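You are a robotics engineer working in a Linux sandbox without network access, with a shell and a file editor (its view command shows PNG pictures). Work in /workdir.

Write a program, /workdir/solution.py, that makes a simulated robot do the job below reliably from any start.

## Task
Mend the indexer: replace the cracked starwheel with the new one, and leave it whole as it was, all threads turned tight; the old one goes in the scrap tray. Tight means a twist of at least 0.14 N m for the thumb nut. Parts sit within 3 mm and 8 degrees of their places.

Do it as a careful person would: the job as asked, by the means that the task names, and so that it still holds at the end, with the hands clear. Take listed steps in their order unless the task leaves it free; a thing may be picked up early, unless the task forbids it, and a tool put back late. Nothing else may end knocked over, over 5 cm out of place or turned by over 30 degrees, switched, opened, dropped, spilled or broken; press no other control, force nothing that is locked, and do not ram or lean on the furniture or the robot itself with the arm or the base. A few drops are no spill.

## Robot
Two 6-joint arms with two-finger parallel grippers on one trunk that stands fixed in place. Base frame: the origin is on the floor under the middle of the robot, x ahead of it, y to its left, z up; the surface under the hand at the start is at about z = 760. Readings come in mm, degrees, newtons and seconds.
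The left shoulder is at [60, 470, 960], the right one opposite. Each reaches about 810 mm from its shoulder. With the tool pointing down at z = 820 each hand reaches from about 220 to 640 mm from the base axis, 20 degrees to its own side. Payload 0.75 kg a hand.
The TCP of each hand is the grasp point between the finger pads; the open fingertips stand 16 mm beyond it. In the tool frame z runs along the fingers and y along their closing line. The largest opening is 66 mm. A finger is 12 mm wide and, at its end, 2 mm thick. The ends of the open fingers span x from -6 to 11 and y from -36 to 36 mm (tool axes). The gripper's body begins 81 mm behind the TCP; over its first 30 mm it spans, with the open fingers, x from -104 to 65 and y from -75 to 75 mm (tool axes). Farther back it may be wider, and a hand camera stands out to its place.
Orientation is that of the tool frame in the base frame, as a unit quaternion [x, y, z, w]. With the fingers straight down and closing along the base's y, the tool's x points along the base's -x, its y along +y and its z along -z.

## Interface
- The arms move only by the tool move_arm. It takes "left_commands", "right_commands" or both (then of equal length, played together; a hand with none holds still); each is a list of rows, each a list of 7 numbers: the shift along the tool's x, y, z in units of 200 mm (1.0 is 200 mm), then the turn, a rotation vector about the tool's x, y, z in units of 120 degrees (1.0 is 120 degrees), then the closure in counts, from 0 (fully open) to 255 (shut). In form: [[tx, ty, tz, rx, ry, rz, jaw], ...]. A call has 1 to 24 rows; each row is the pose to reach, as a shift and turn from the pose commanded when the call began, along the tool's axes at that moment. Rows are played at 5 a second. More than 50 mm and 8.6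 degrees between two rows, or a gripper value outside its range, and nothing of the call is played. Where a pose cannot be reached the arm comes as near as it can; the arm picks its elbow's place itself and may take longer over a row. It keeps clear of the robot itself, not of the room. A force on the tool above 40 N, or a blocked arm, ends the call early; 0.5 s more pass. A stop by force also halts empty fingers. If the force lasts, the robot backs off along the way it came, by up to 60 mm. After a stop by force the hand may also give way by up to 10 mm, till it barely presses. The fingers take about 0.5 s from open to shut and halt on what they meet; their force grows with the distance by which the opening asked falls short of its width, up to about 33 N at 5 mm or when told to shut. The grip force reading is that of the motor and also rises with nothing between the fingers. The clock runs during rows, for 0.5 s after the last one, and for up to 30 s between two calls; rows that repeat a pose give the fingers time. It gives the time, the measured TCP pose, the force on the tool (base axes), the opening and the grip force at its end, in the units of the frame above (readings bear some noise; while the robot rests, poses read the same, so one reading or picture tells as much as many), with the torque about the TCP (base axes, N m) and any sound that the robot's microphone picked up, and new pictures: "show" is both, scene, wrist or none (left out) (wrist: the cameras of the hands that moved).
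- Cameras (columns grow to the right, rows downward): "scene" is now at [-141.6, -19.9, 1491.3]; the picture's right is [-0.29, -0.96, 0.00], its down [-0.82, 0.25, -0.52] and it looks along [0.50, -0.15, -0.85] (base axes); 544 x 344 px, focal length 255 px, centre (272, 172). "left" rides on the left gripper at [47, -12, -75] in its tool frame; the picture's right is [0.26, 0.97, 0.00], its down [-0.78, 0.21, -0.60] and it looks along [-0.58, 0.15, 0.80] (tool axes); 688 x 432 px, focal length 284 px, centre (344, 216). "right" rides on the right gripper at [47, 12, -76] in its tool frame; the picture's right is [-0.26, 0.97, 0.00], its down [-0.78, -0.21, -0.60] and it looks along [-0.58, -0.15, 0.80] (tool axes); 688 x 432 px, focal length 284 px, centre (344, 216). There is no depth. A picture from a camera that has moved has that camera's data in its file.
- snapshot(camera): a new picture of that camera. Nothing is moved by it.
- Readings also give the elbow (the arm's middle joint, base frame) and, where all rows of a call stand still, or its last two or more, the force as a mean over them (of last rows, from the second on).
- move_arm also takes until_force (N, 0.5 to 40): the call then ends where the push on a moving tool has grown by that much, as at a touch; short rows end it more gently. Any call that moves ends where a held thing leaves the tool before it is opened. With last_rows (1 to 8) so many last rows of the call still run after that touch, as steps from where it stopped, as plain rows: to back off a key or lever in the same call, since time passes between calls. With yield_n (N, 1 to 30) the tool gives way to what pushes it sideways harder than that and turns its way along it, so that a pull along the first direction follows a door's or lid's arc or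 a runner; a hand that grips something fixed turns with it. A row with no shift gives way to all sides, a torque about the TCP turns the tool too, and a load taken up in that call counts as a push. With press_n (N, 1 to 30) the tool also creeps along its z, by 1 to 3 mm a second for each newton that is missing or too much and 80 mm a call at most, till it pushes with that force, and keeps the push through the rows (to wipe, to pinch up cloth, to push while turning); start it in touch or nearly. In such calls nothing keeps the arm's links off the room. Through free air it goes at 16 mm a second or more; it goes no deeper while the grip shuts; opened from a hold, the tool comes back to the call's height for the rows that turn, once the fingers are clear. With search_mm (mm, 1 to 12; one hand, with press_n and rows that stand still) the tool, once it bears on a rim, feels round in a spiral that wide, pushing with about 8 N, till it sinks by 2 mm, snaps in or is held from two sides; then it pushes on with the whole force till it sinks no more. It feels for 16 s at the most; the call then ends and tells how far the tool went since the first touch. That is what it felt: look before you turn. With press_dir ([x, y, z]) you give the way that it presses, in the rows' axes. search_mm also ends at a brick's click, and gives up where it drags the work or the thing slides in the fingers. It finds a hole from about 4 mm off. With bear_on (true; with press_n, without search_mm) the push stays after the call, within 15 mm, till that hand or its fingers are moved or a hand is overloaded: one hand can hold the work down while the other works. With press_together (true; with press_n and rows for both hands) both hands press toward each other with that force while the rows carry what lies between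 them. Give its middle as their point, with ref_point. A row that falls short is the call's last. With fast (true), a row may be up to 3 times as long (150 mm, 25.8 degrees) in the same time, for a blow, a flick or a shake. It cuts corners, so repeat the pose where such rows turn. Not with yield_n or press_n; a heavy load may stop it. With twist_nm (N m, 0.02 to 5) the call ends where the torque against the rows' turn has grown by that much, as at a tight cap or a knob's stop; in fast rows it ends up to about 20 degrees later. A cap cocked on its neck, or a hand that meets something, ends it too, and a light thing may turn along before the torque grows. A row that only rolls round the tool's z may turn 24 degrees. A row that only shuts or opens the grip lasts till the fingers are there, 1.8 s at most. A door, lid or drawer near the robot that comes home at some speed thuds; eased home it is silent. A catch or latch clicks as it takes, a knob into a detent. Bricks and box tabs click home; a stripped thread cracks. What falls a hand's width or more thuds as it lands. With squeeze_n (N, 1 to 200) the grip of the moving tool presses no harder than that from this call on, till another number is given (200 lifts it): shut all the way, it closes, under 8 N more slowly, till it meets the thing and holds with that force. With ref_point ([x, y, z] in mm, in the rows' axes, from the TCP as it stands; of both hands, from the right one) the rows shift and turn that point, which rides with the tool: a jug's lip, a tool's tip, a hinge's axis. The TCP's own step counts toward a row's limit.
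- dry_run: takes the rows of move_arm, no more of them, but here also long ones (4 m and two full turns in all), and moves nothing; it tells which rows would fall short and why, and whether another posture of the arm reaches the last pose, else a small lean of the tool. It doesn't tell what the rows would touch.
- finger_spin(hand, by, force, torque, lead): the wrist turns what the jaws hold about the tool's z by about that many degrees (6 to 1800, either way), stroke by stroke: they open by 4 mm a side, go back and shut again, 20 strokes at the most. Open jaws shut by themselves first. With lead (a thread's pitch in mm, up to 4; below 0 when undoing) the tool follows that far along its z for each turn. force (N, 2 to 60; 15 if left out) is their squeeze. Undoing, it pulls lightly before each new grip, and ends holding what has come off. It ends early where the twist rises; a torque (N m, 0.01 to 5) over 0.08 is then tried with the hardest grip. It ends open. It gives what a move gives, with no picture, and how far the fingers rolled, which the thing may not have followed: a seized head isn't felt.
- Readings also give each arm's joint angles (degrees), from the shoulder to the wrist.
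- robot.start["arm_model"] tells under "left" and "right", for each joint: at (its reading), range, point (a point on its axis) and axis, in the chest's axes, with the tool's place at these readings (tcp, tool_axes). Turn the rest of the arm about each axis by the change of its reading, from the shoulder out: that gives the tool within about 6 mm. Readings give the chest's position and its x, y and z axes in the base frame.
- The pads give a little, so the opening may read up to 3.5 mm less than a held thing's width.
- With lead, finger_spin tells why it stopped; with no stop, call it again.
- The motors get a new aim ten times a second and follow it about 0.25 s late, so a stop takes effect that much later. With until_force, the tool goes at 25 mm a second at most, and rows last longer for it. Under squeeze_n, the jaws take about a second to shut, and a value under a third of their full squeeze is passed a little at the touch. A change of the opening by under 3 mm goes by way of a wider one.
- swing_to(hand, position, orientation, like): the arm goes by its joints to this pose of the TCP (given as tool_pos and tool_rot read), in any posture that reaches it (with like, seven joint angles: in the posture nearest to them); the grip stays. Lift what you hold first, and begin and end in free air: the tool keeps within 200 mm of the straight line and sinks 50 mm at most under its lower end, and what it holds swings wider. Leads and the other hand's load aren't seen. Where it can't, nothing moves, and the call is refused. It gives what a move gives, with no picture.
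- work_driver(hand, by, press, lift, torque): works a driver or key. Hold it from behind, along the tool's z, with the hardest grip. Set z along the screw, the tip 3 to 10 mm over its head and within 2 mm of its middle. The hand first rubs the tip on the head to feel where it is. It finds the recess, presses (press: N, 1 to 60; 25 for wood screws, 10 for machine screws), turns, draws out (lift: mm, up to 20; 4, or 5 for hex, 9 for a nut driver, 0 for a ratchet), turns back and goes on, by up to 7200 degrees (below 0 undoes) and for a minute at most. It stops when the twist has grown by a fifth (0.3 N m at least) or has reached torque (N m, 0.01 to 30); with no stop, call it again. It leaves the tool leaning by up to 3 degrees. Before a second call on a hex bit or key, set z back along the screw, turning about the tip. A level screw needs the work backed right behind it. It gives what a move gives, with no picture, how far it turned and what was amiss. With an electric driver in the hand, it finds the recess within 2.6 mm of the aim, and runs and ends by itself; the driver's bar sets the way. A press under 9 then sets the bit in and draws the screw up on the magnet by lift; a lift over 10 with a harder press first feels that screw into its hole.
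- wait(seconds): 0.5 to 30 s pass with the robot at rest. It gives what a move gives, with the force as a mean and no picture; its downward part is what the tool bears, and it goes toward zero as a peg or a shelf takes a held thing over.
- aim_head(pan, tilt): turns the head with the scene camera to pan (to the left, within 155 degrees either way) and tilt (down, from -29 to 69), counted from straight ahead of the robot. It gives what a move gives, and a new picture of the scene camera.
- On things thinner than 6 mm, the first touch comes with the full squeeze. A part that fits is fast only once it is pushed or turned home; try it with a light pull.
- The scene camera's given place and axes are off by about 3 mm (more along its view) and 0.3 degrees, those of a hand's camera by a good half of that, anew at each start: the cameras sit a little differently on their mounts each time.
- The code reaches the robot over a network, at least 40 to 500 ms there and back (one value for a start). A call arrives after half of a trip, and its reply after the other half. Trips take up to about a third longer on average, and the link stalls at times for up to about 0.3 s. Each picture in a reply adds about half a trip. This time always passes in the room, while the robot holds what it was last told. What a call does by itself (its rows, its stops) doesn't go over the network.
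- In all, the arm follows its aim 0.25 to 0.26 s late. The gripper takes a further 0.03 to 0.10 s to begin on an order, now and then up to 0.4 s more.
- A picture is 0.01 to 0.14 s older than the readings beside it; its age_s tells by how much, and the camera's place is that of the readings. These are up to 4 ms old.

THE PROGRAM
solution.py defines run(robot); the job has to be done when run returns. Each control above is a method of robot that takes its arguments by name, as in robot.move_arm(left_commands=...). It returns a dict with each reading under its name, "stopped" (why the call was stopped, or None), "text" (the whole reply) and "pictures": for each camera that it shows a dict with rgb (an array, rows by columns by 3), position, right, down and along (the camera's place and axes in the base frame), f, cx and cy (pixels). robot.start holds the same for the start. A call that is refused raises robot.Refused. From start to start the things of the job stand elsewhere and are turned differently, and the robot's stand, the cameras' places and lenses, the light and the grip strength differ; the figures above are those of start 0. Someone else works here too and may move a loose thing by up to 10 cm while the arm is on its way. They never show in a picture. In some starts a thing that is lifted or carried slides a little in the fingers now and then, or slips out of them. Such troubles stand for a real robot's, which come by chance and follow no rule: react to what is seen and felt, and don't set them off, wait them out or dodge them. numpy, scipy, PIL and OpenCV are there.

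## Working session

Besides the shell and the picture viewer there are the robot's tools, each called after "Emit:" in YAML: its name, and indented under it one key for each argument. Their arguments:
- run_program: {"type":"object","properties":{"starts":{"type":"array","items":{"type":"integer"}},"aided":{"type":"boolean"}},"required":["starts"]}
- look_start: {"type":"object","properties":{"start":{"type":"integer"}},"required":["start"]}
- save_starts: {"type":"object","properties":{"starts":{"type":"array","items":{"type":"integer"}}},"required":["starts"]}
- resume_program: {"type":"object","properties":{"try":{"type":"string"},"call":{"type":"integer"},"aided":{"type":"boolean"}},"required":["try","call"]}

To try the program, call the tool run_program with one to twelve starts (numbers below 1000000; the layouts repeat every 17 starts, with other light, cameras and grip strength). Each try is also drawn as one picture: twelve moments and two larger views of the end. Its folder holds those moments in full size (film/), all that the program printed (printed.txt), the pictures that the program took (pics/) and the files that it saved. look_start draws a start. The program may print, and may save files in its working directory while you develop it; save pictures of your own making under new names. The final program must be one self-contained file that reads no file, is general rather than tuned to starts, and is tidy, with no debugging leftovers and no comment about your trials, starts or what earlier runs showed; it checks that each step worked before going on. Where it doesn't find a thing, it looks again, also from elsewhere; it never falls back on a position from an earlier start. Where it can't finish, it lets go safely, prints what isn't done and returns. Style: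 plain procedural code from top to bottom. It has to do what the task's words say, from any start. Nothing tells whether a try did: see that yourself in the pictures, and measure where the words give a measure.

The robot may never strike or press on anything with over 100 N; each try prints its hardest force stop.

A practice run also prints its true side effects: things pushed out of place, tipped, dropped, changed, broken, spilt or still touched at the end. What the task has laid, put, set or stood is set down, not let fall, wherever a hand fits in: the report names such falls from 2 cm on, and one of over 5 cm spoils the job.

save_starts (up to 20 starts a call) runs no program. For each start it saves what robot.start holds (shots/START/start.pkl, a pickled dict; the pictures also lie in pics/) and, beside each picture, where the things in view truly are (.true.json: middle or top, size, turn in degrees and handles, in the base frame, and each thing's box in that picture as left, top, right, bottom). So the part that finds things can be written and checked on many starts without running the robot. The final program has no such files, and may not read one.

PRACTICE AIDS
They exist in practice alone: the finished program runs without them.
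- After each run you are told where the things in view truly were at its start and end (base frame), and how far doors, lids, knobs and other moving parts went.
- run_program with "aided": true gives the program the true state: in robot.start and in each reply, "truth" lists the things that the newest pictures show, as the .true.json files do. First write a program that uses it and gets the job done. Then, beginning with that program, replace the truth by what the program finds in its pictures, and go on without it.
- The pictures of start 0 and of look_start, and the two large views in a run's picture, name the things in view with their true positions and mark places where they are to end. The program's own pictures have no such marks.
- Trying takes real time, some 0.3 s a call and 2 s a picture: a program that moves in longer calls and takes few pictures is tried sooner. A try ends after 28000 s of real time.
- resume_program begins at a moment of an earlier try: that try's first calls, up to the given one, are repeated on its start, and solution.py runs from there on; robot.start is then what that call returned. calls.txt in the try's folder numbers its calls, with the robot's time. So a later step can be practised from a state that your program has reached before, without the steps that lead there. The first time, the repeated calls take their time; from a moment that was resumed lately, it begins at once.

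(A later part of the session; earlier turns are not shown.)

View /workdir/dev/seq_413.png

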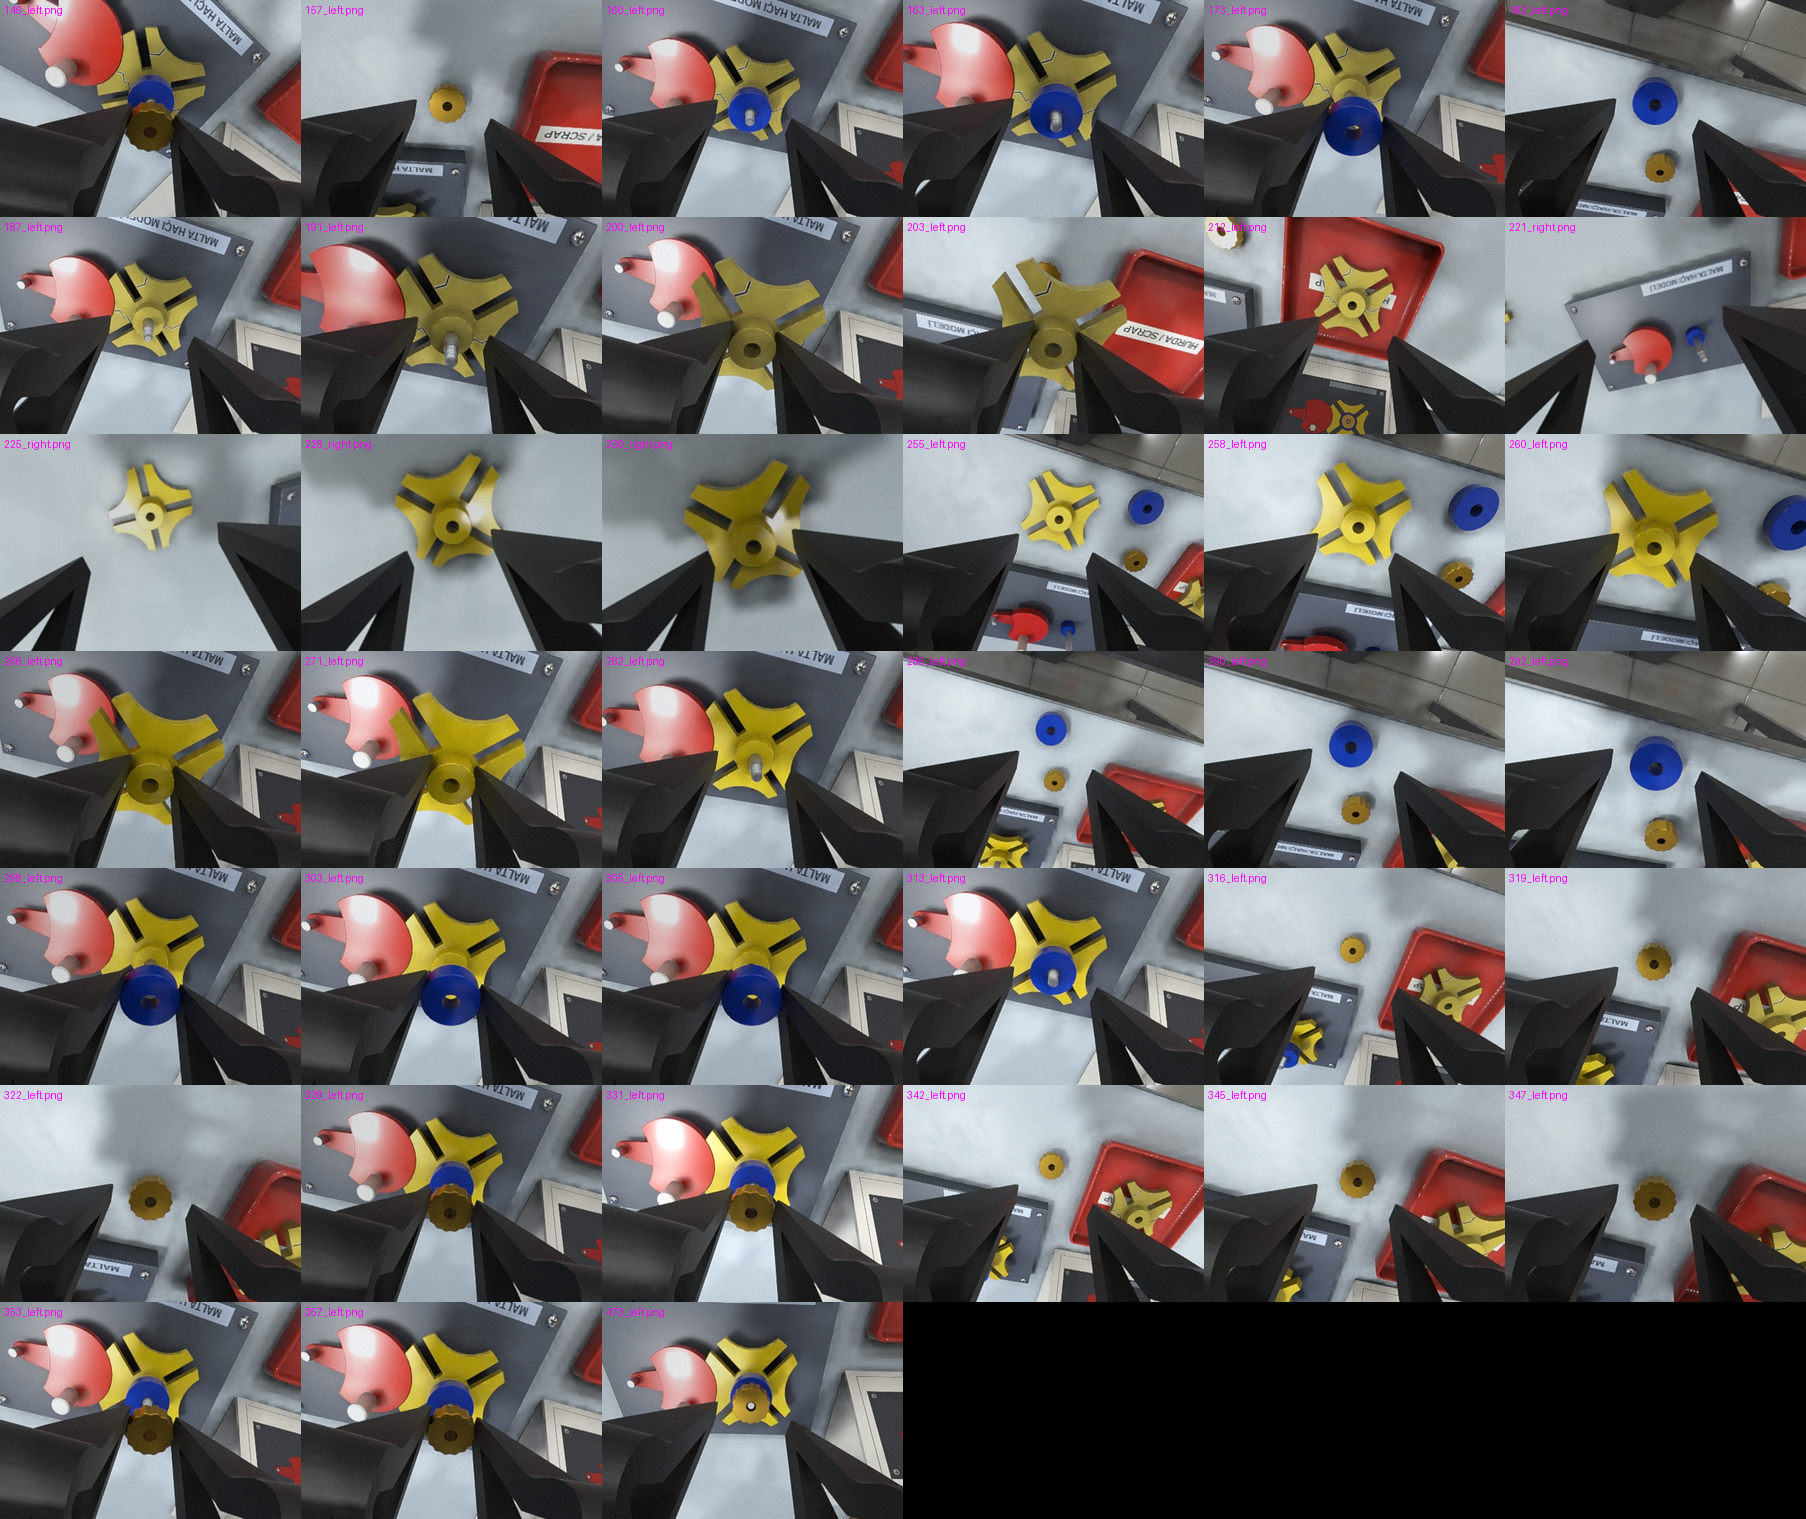

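View /workdir/dev/seq_420.png

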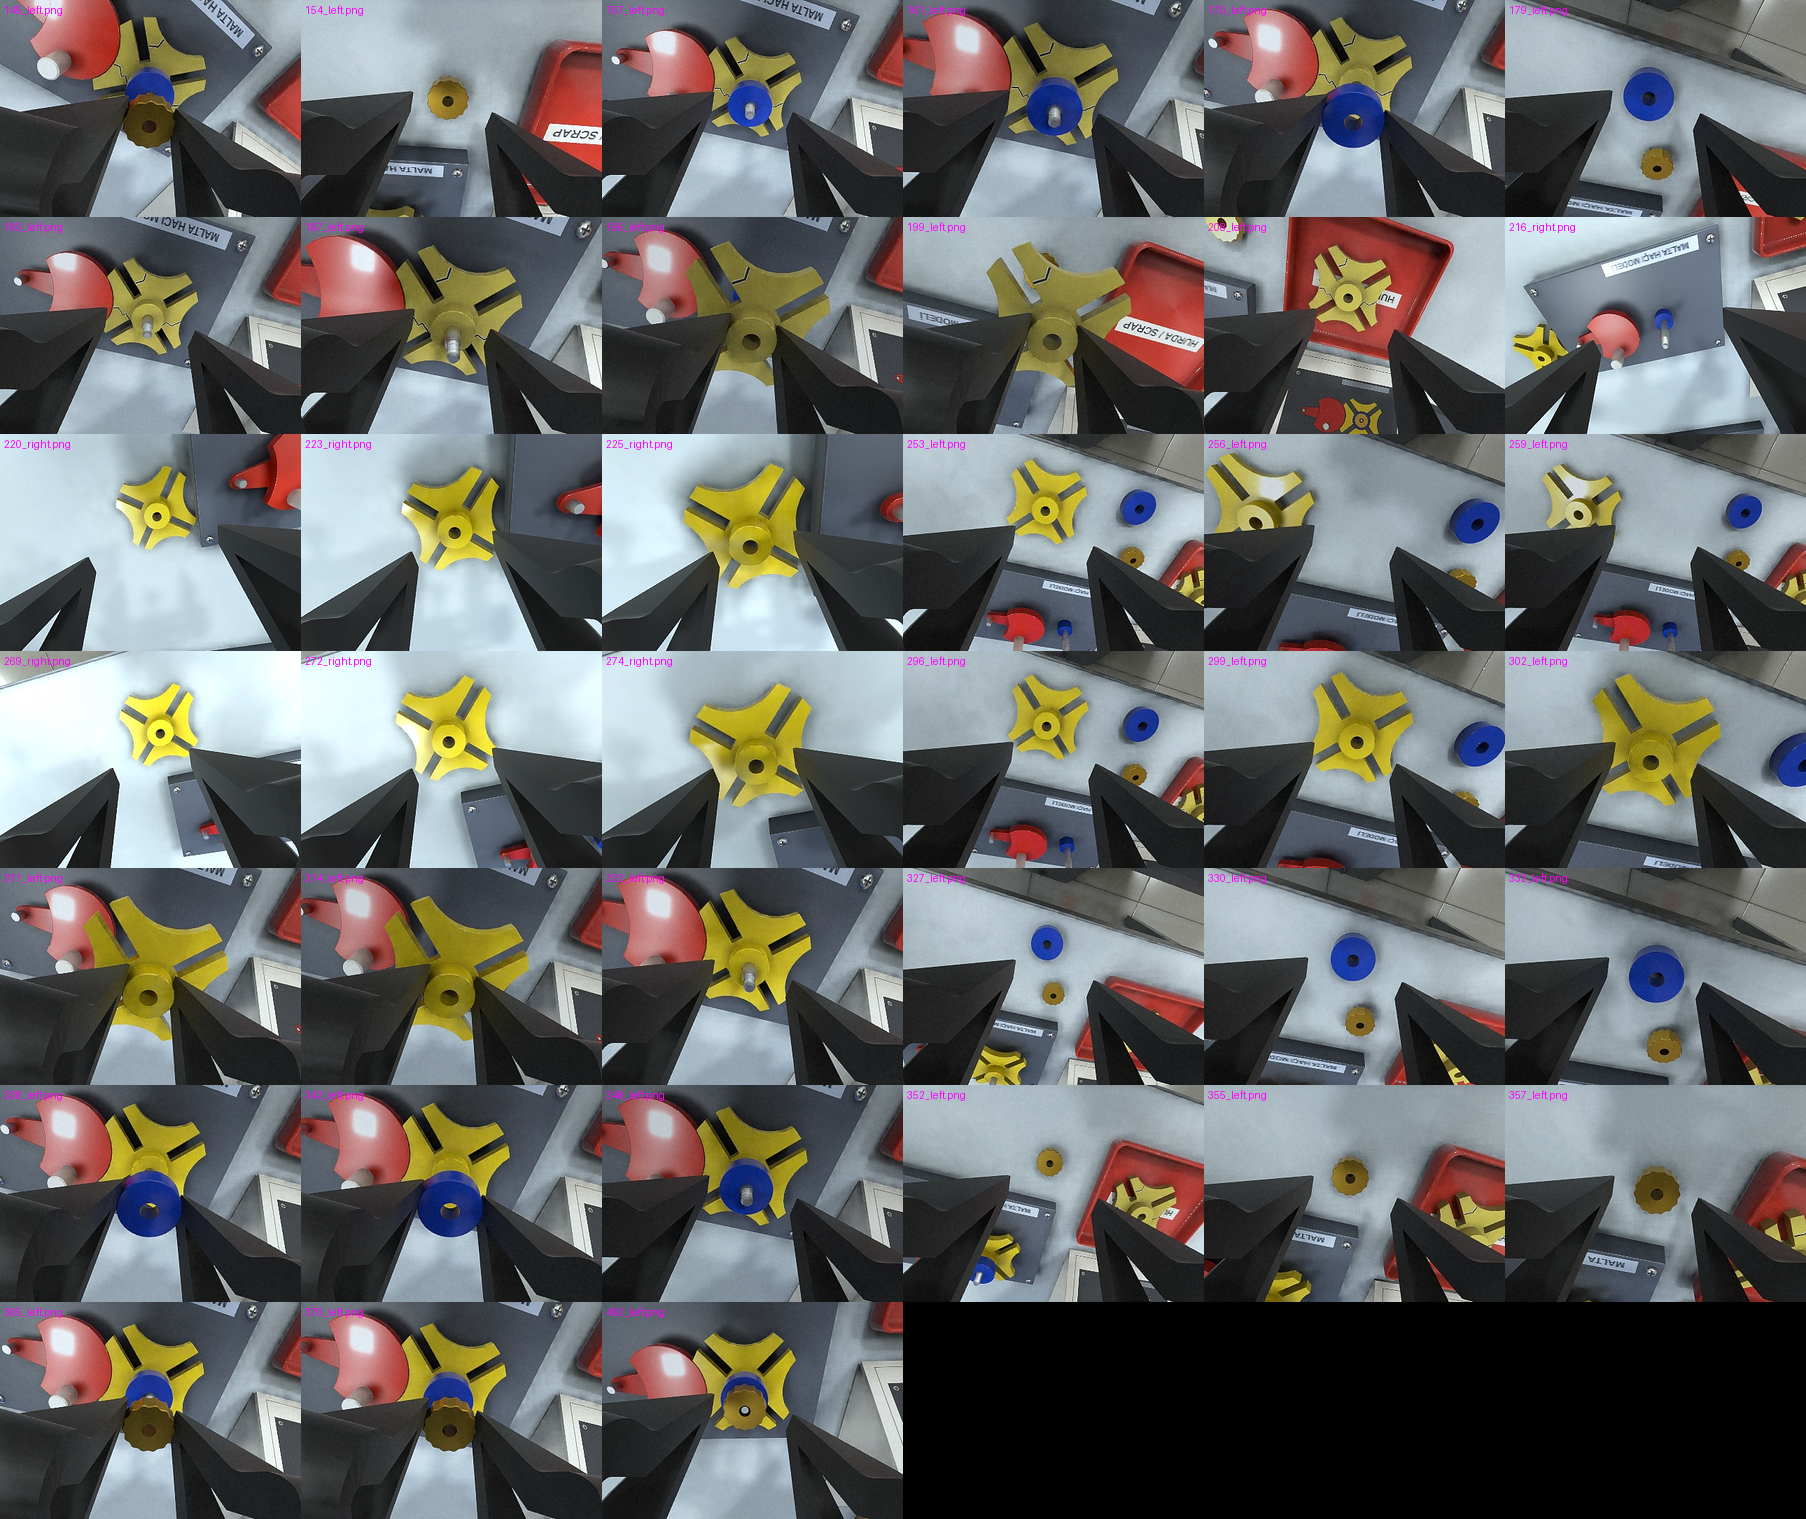

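View /workdir/dev/seq_401.png

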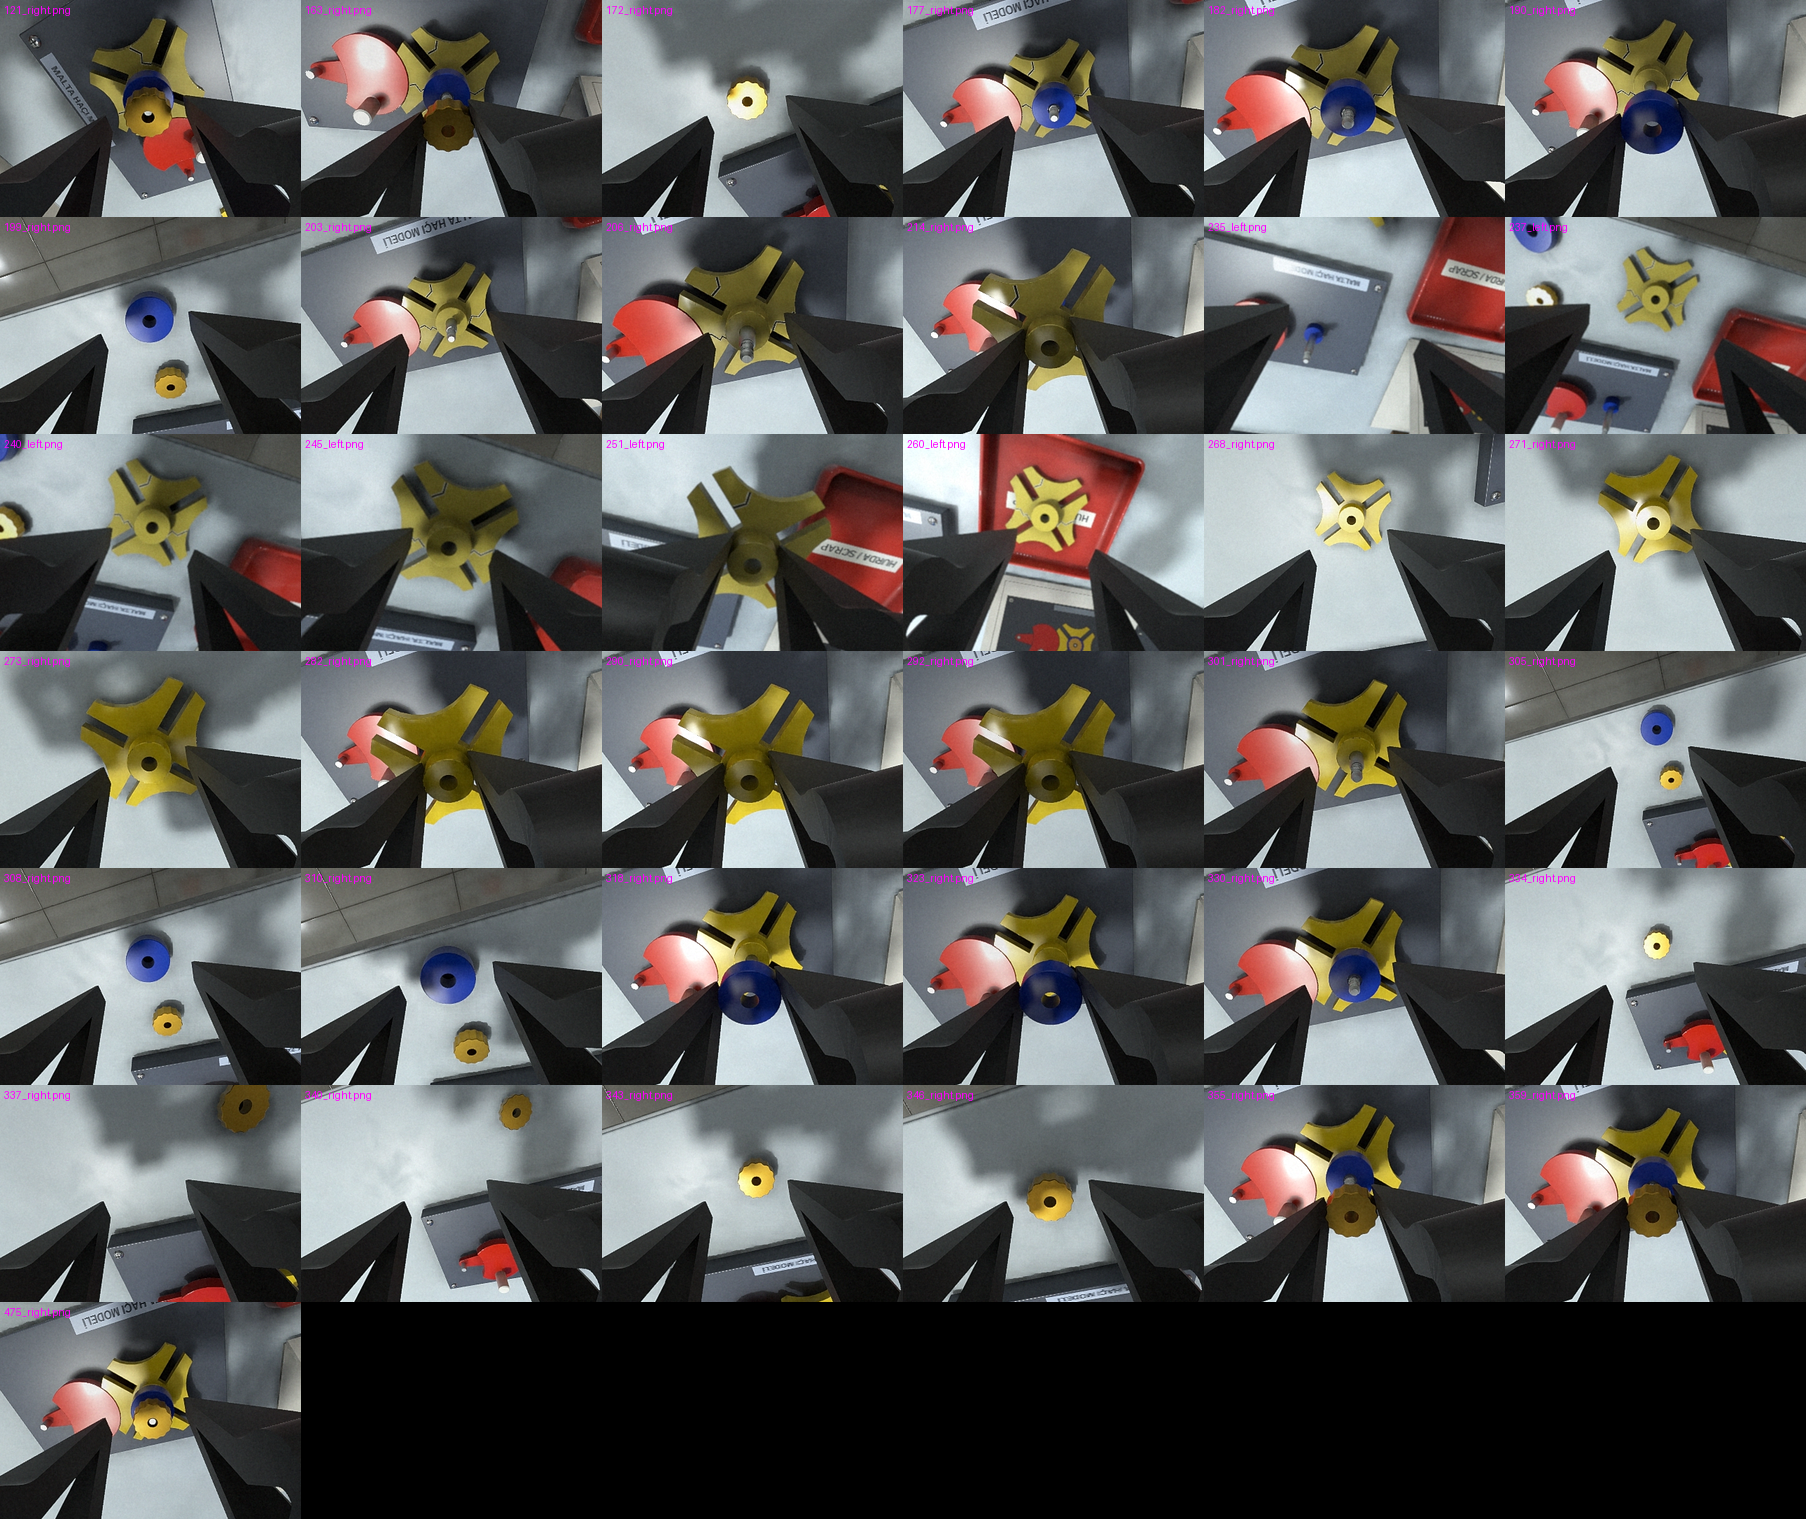

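View /workdir/dev/seq_419.png

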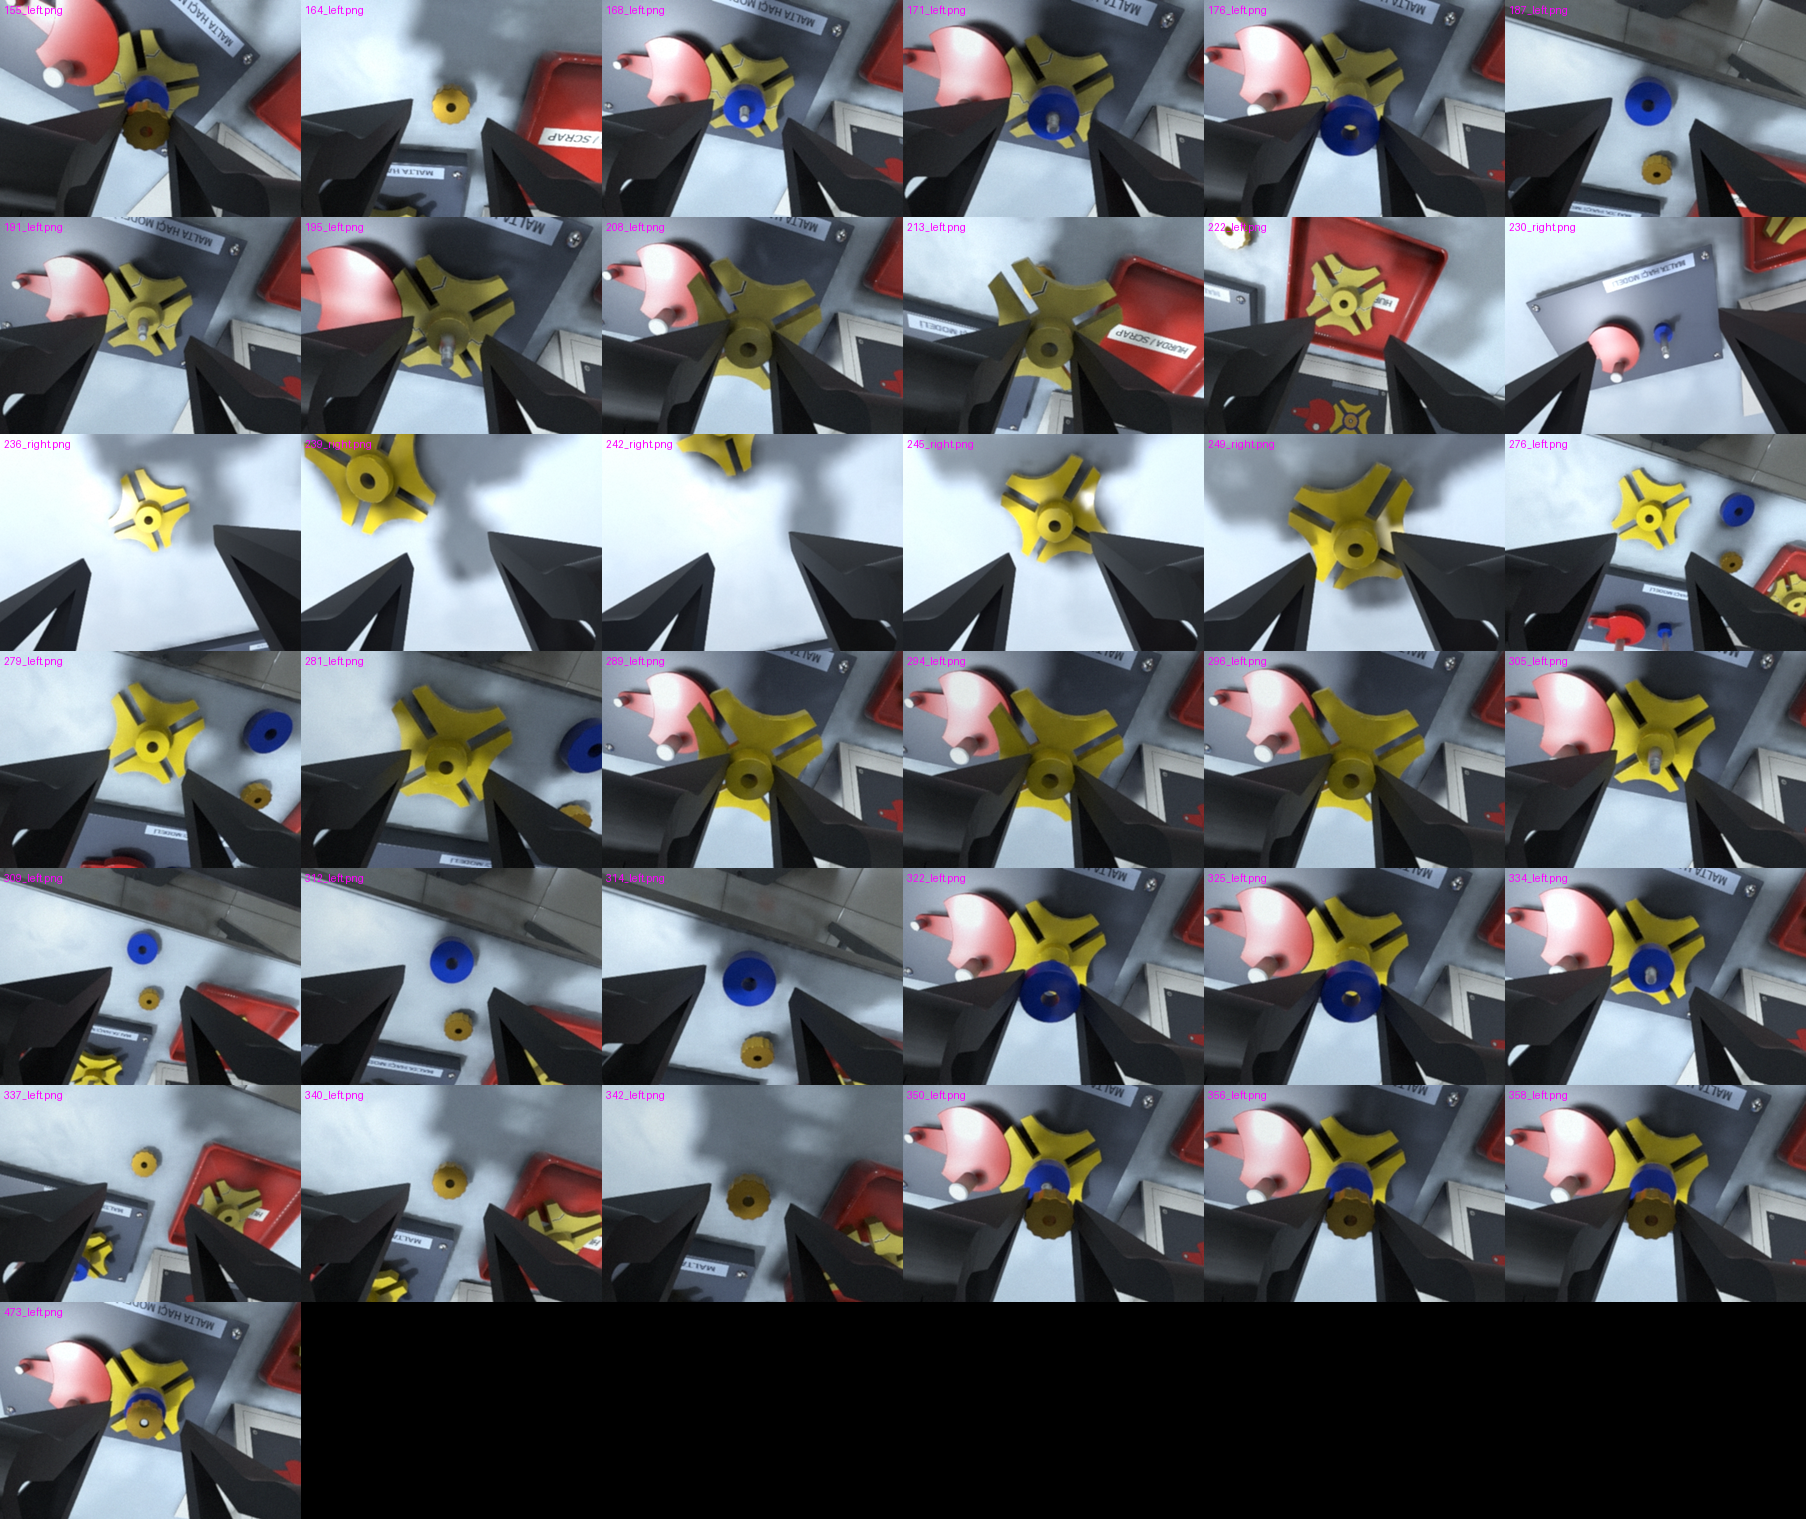

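View /workdir/dev/seq_421.png

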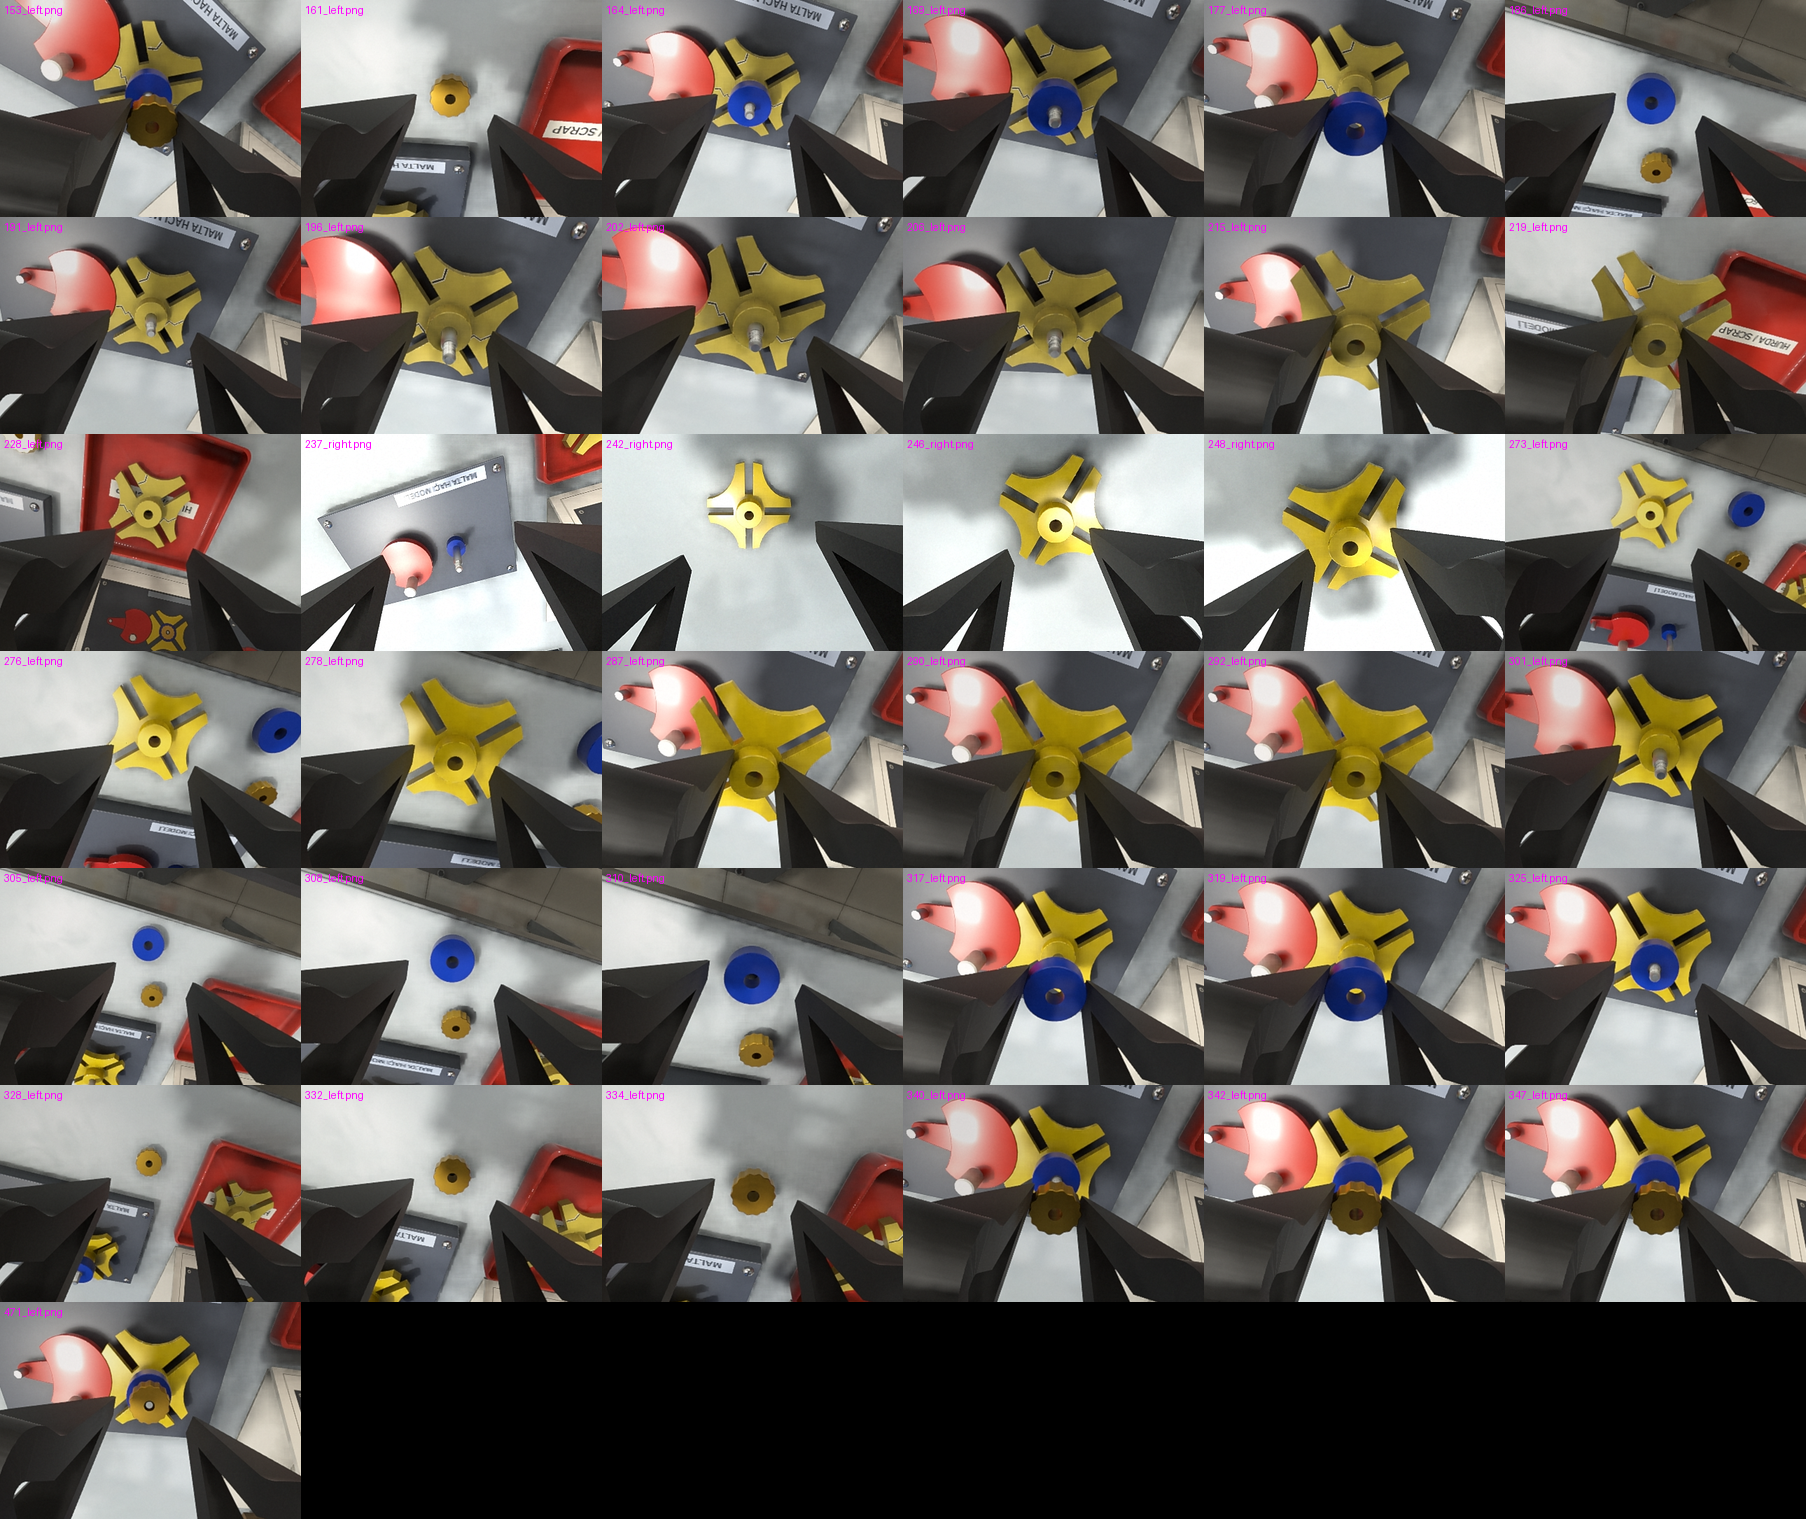

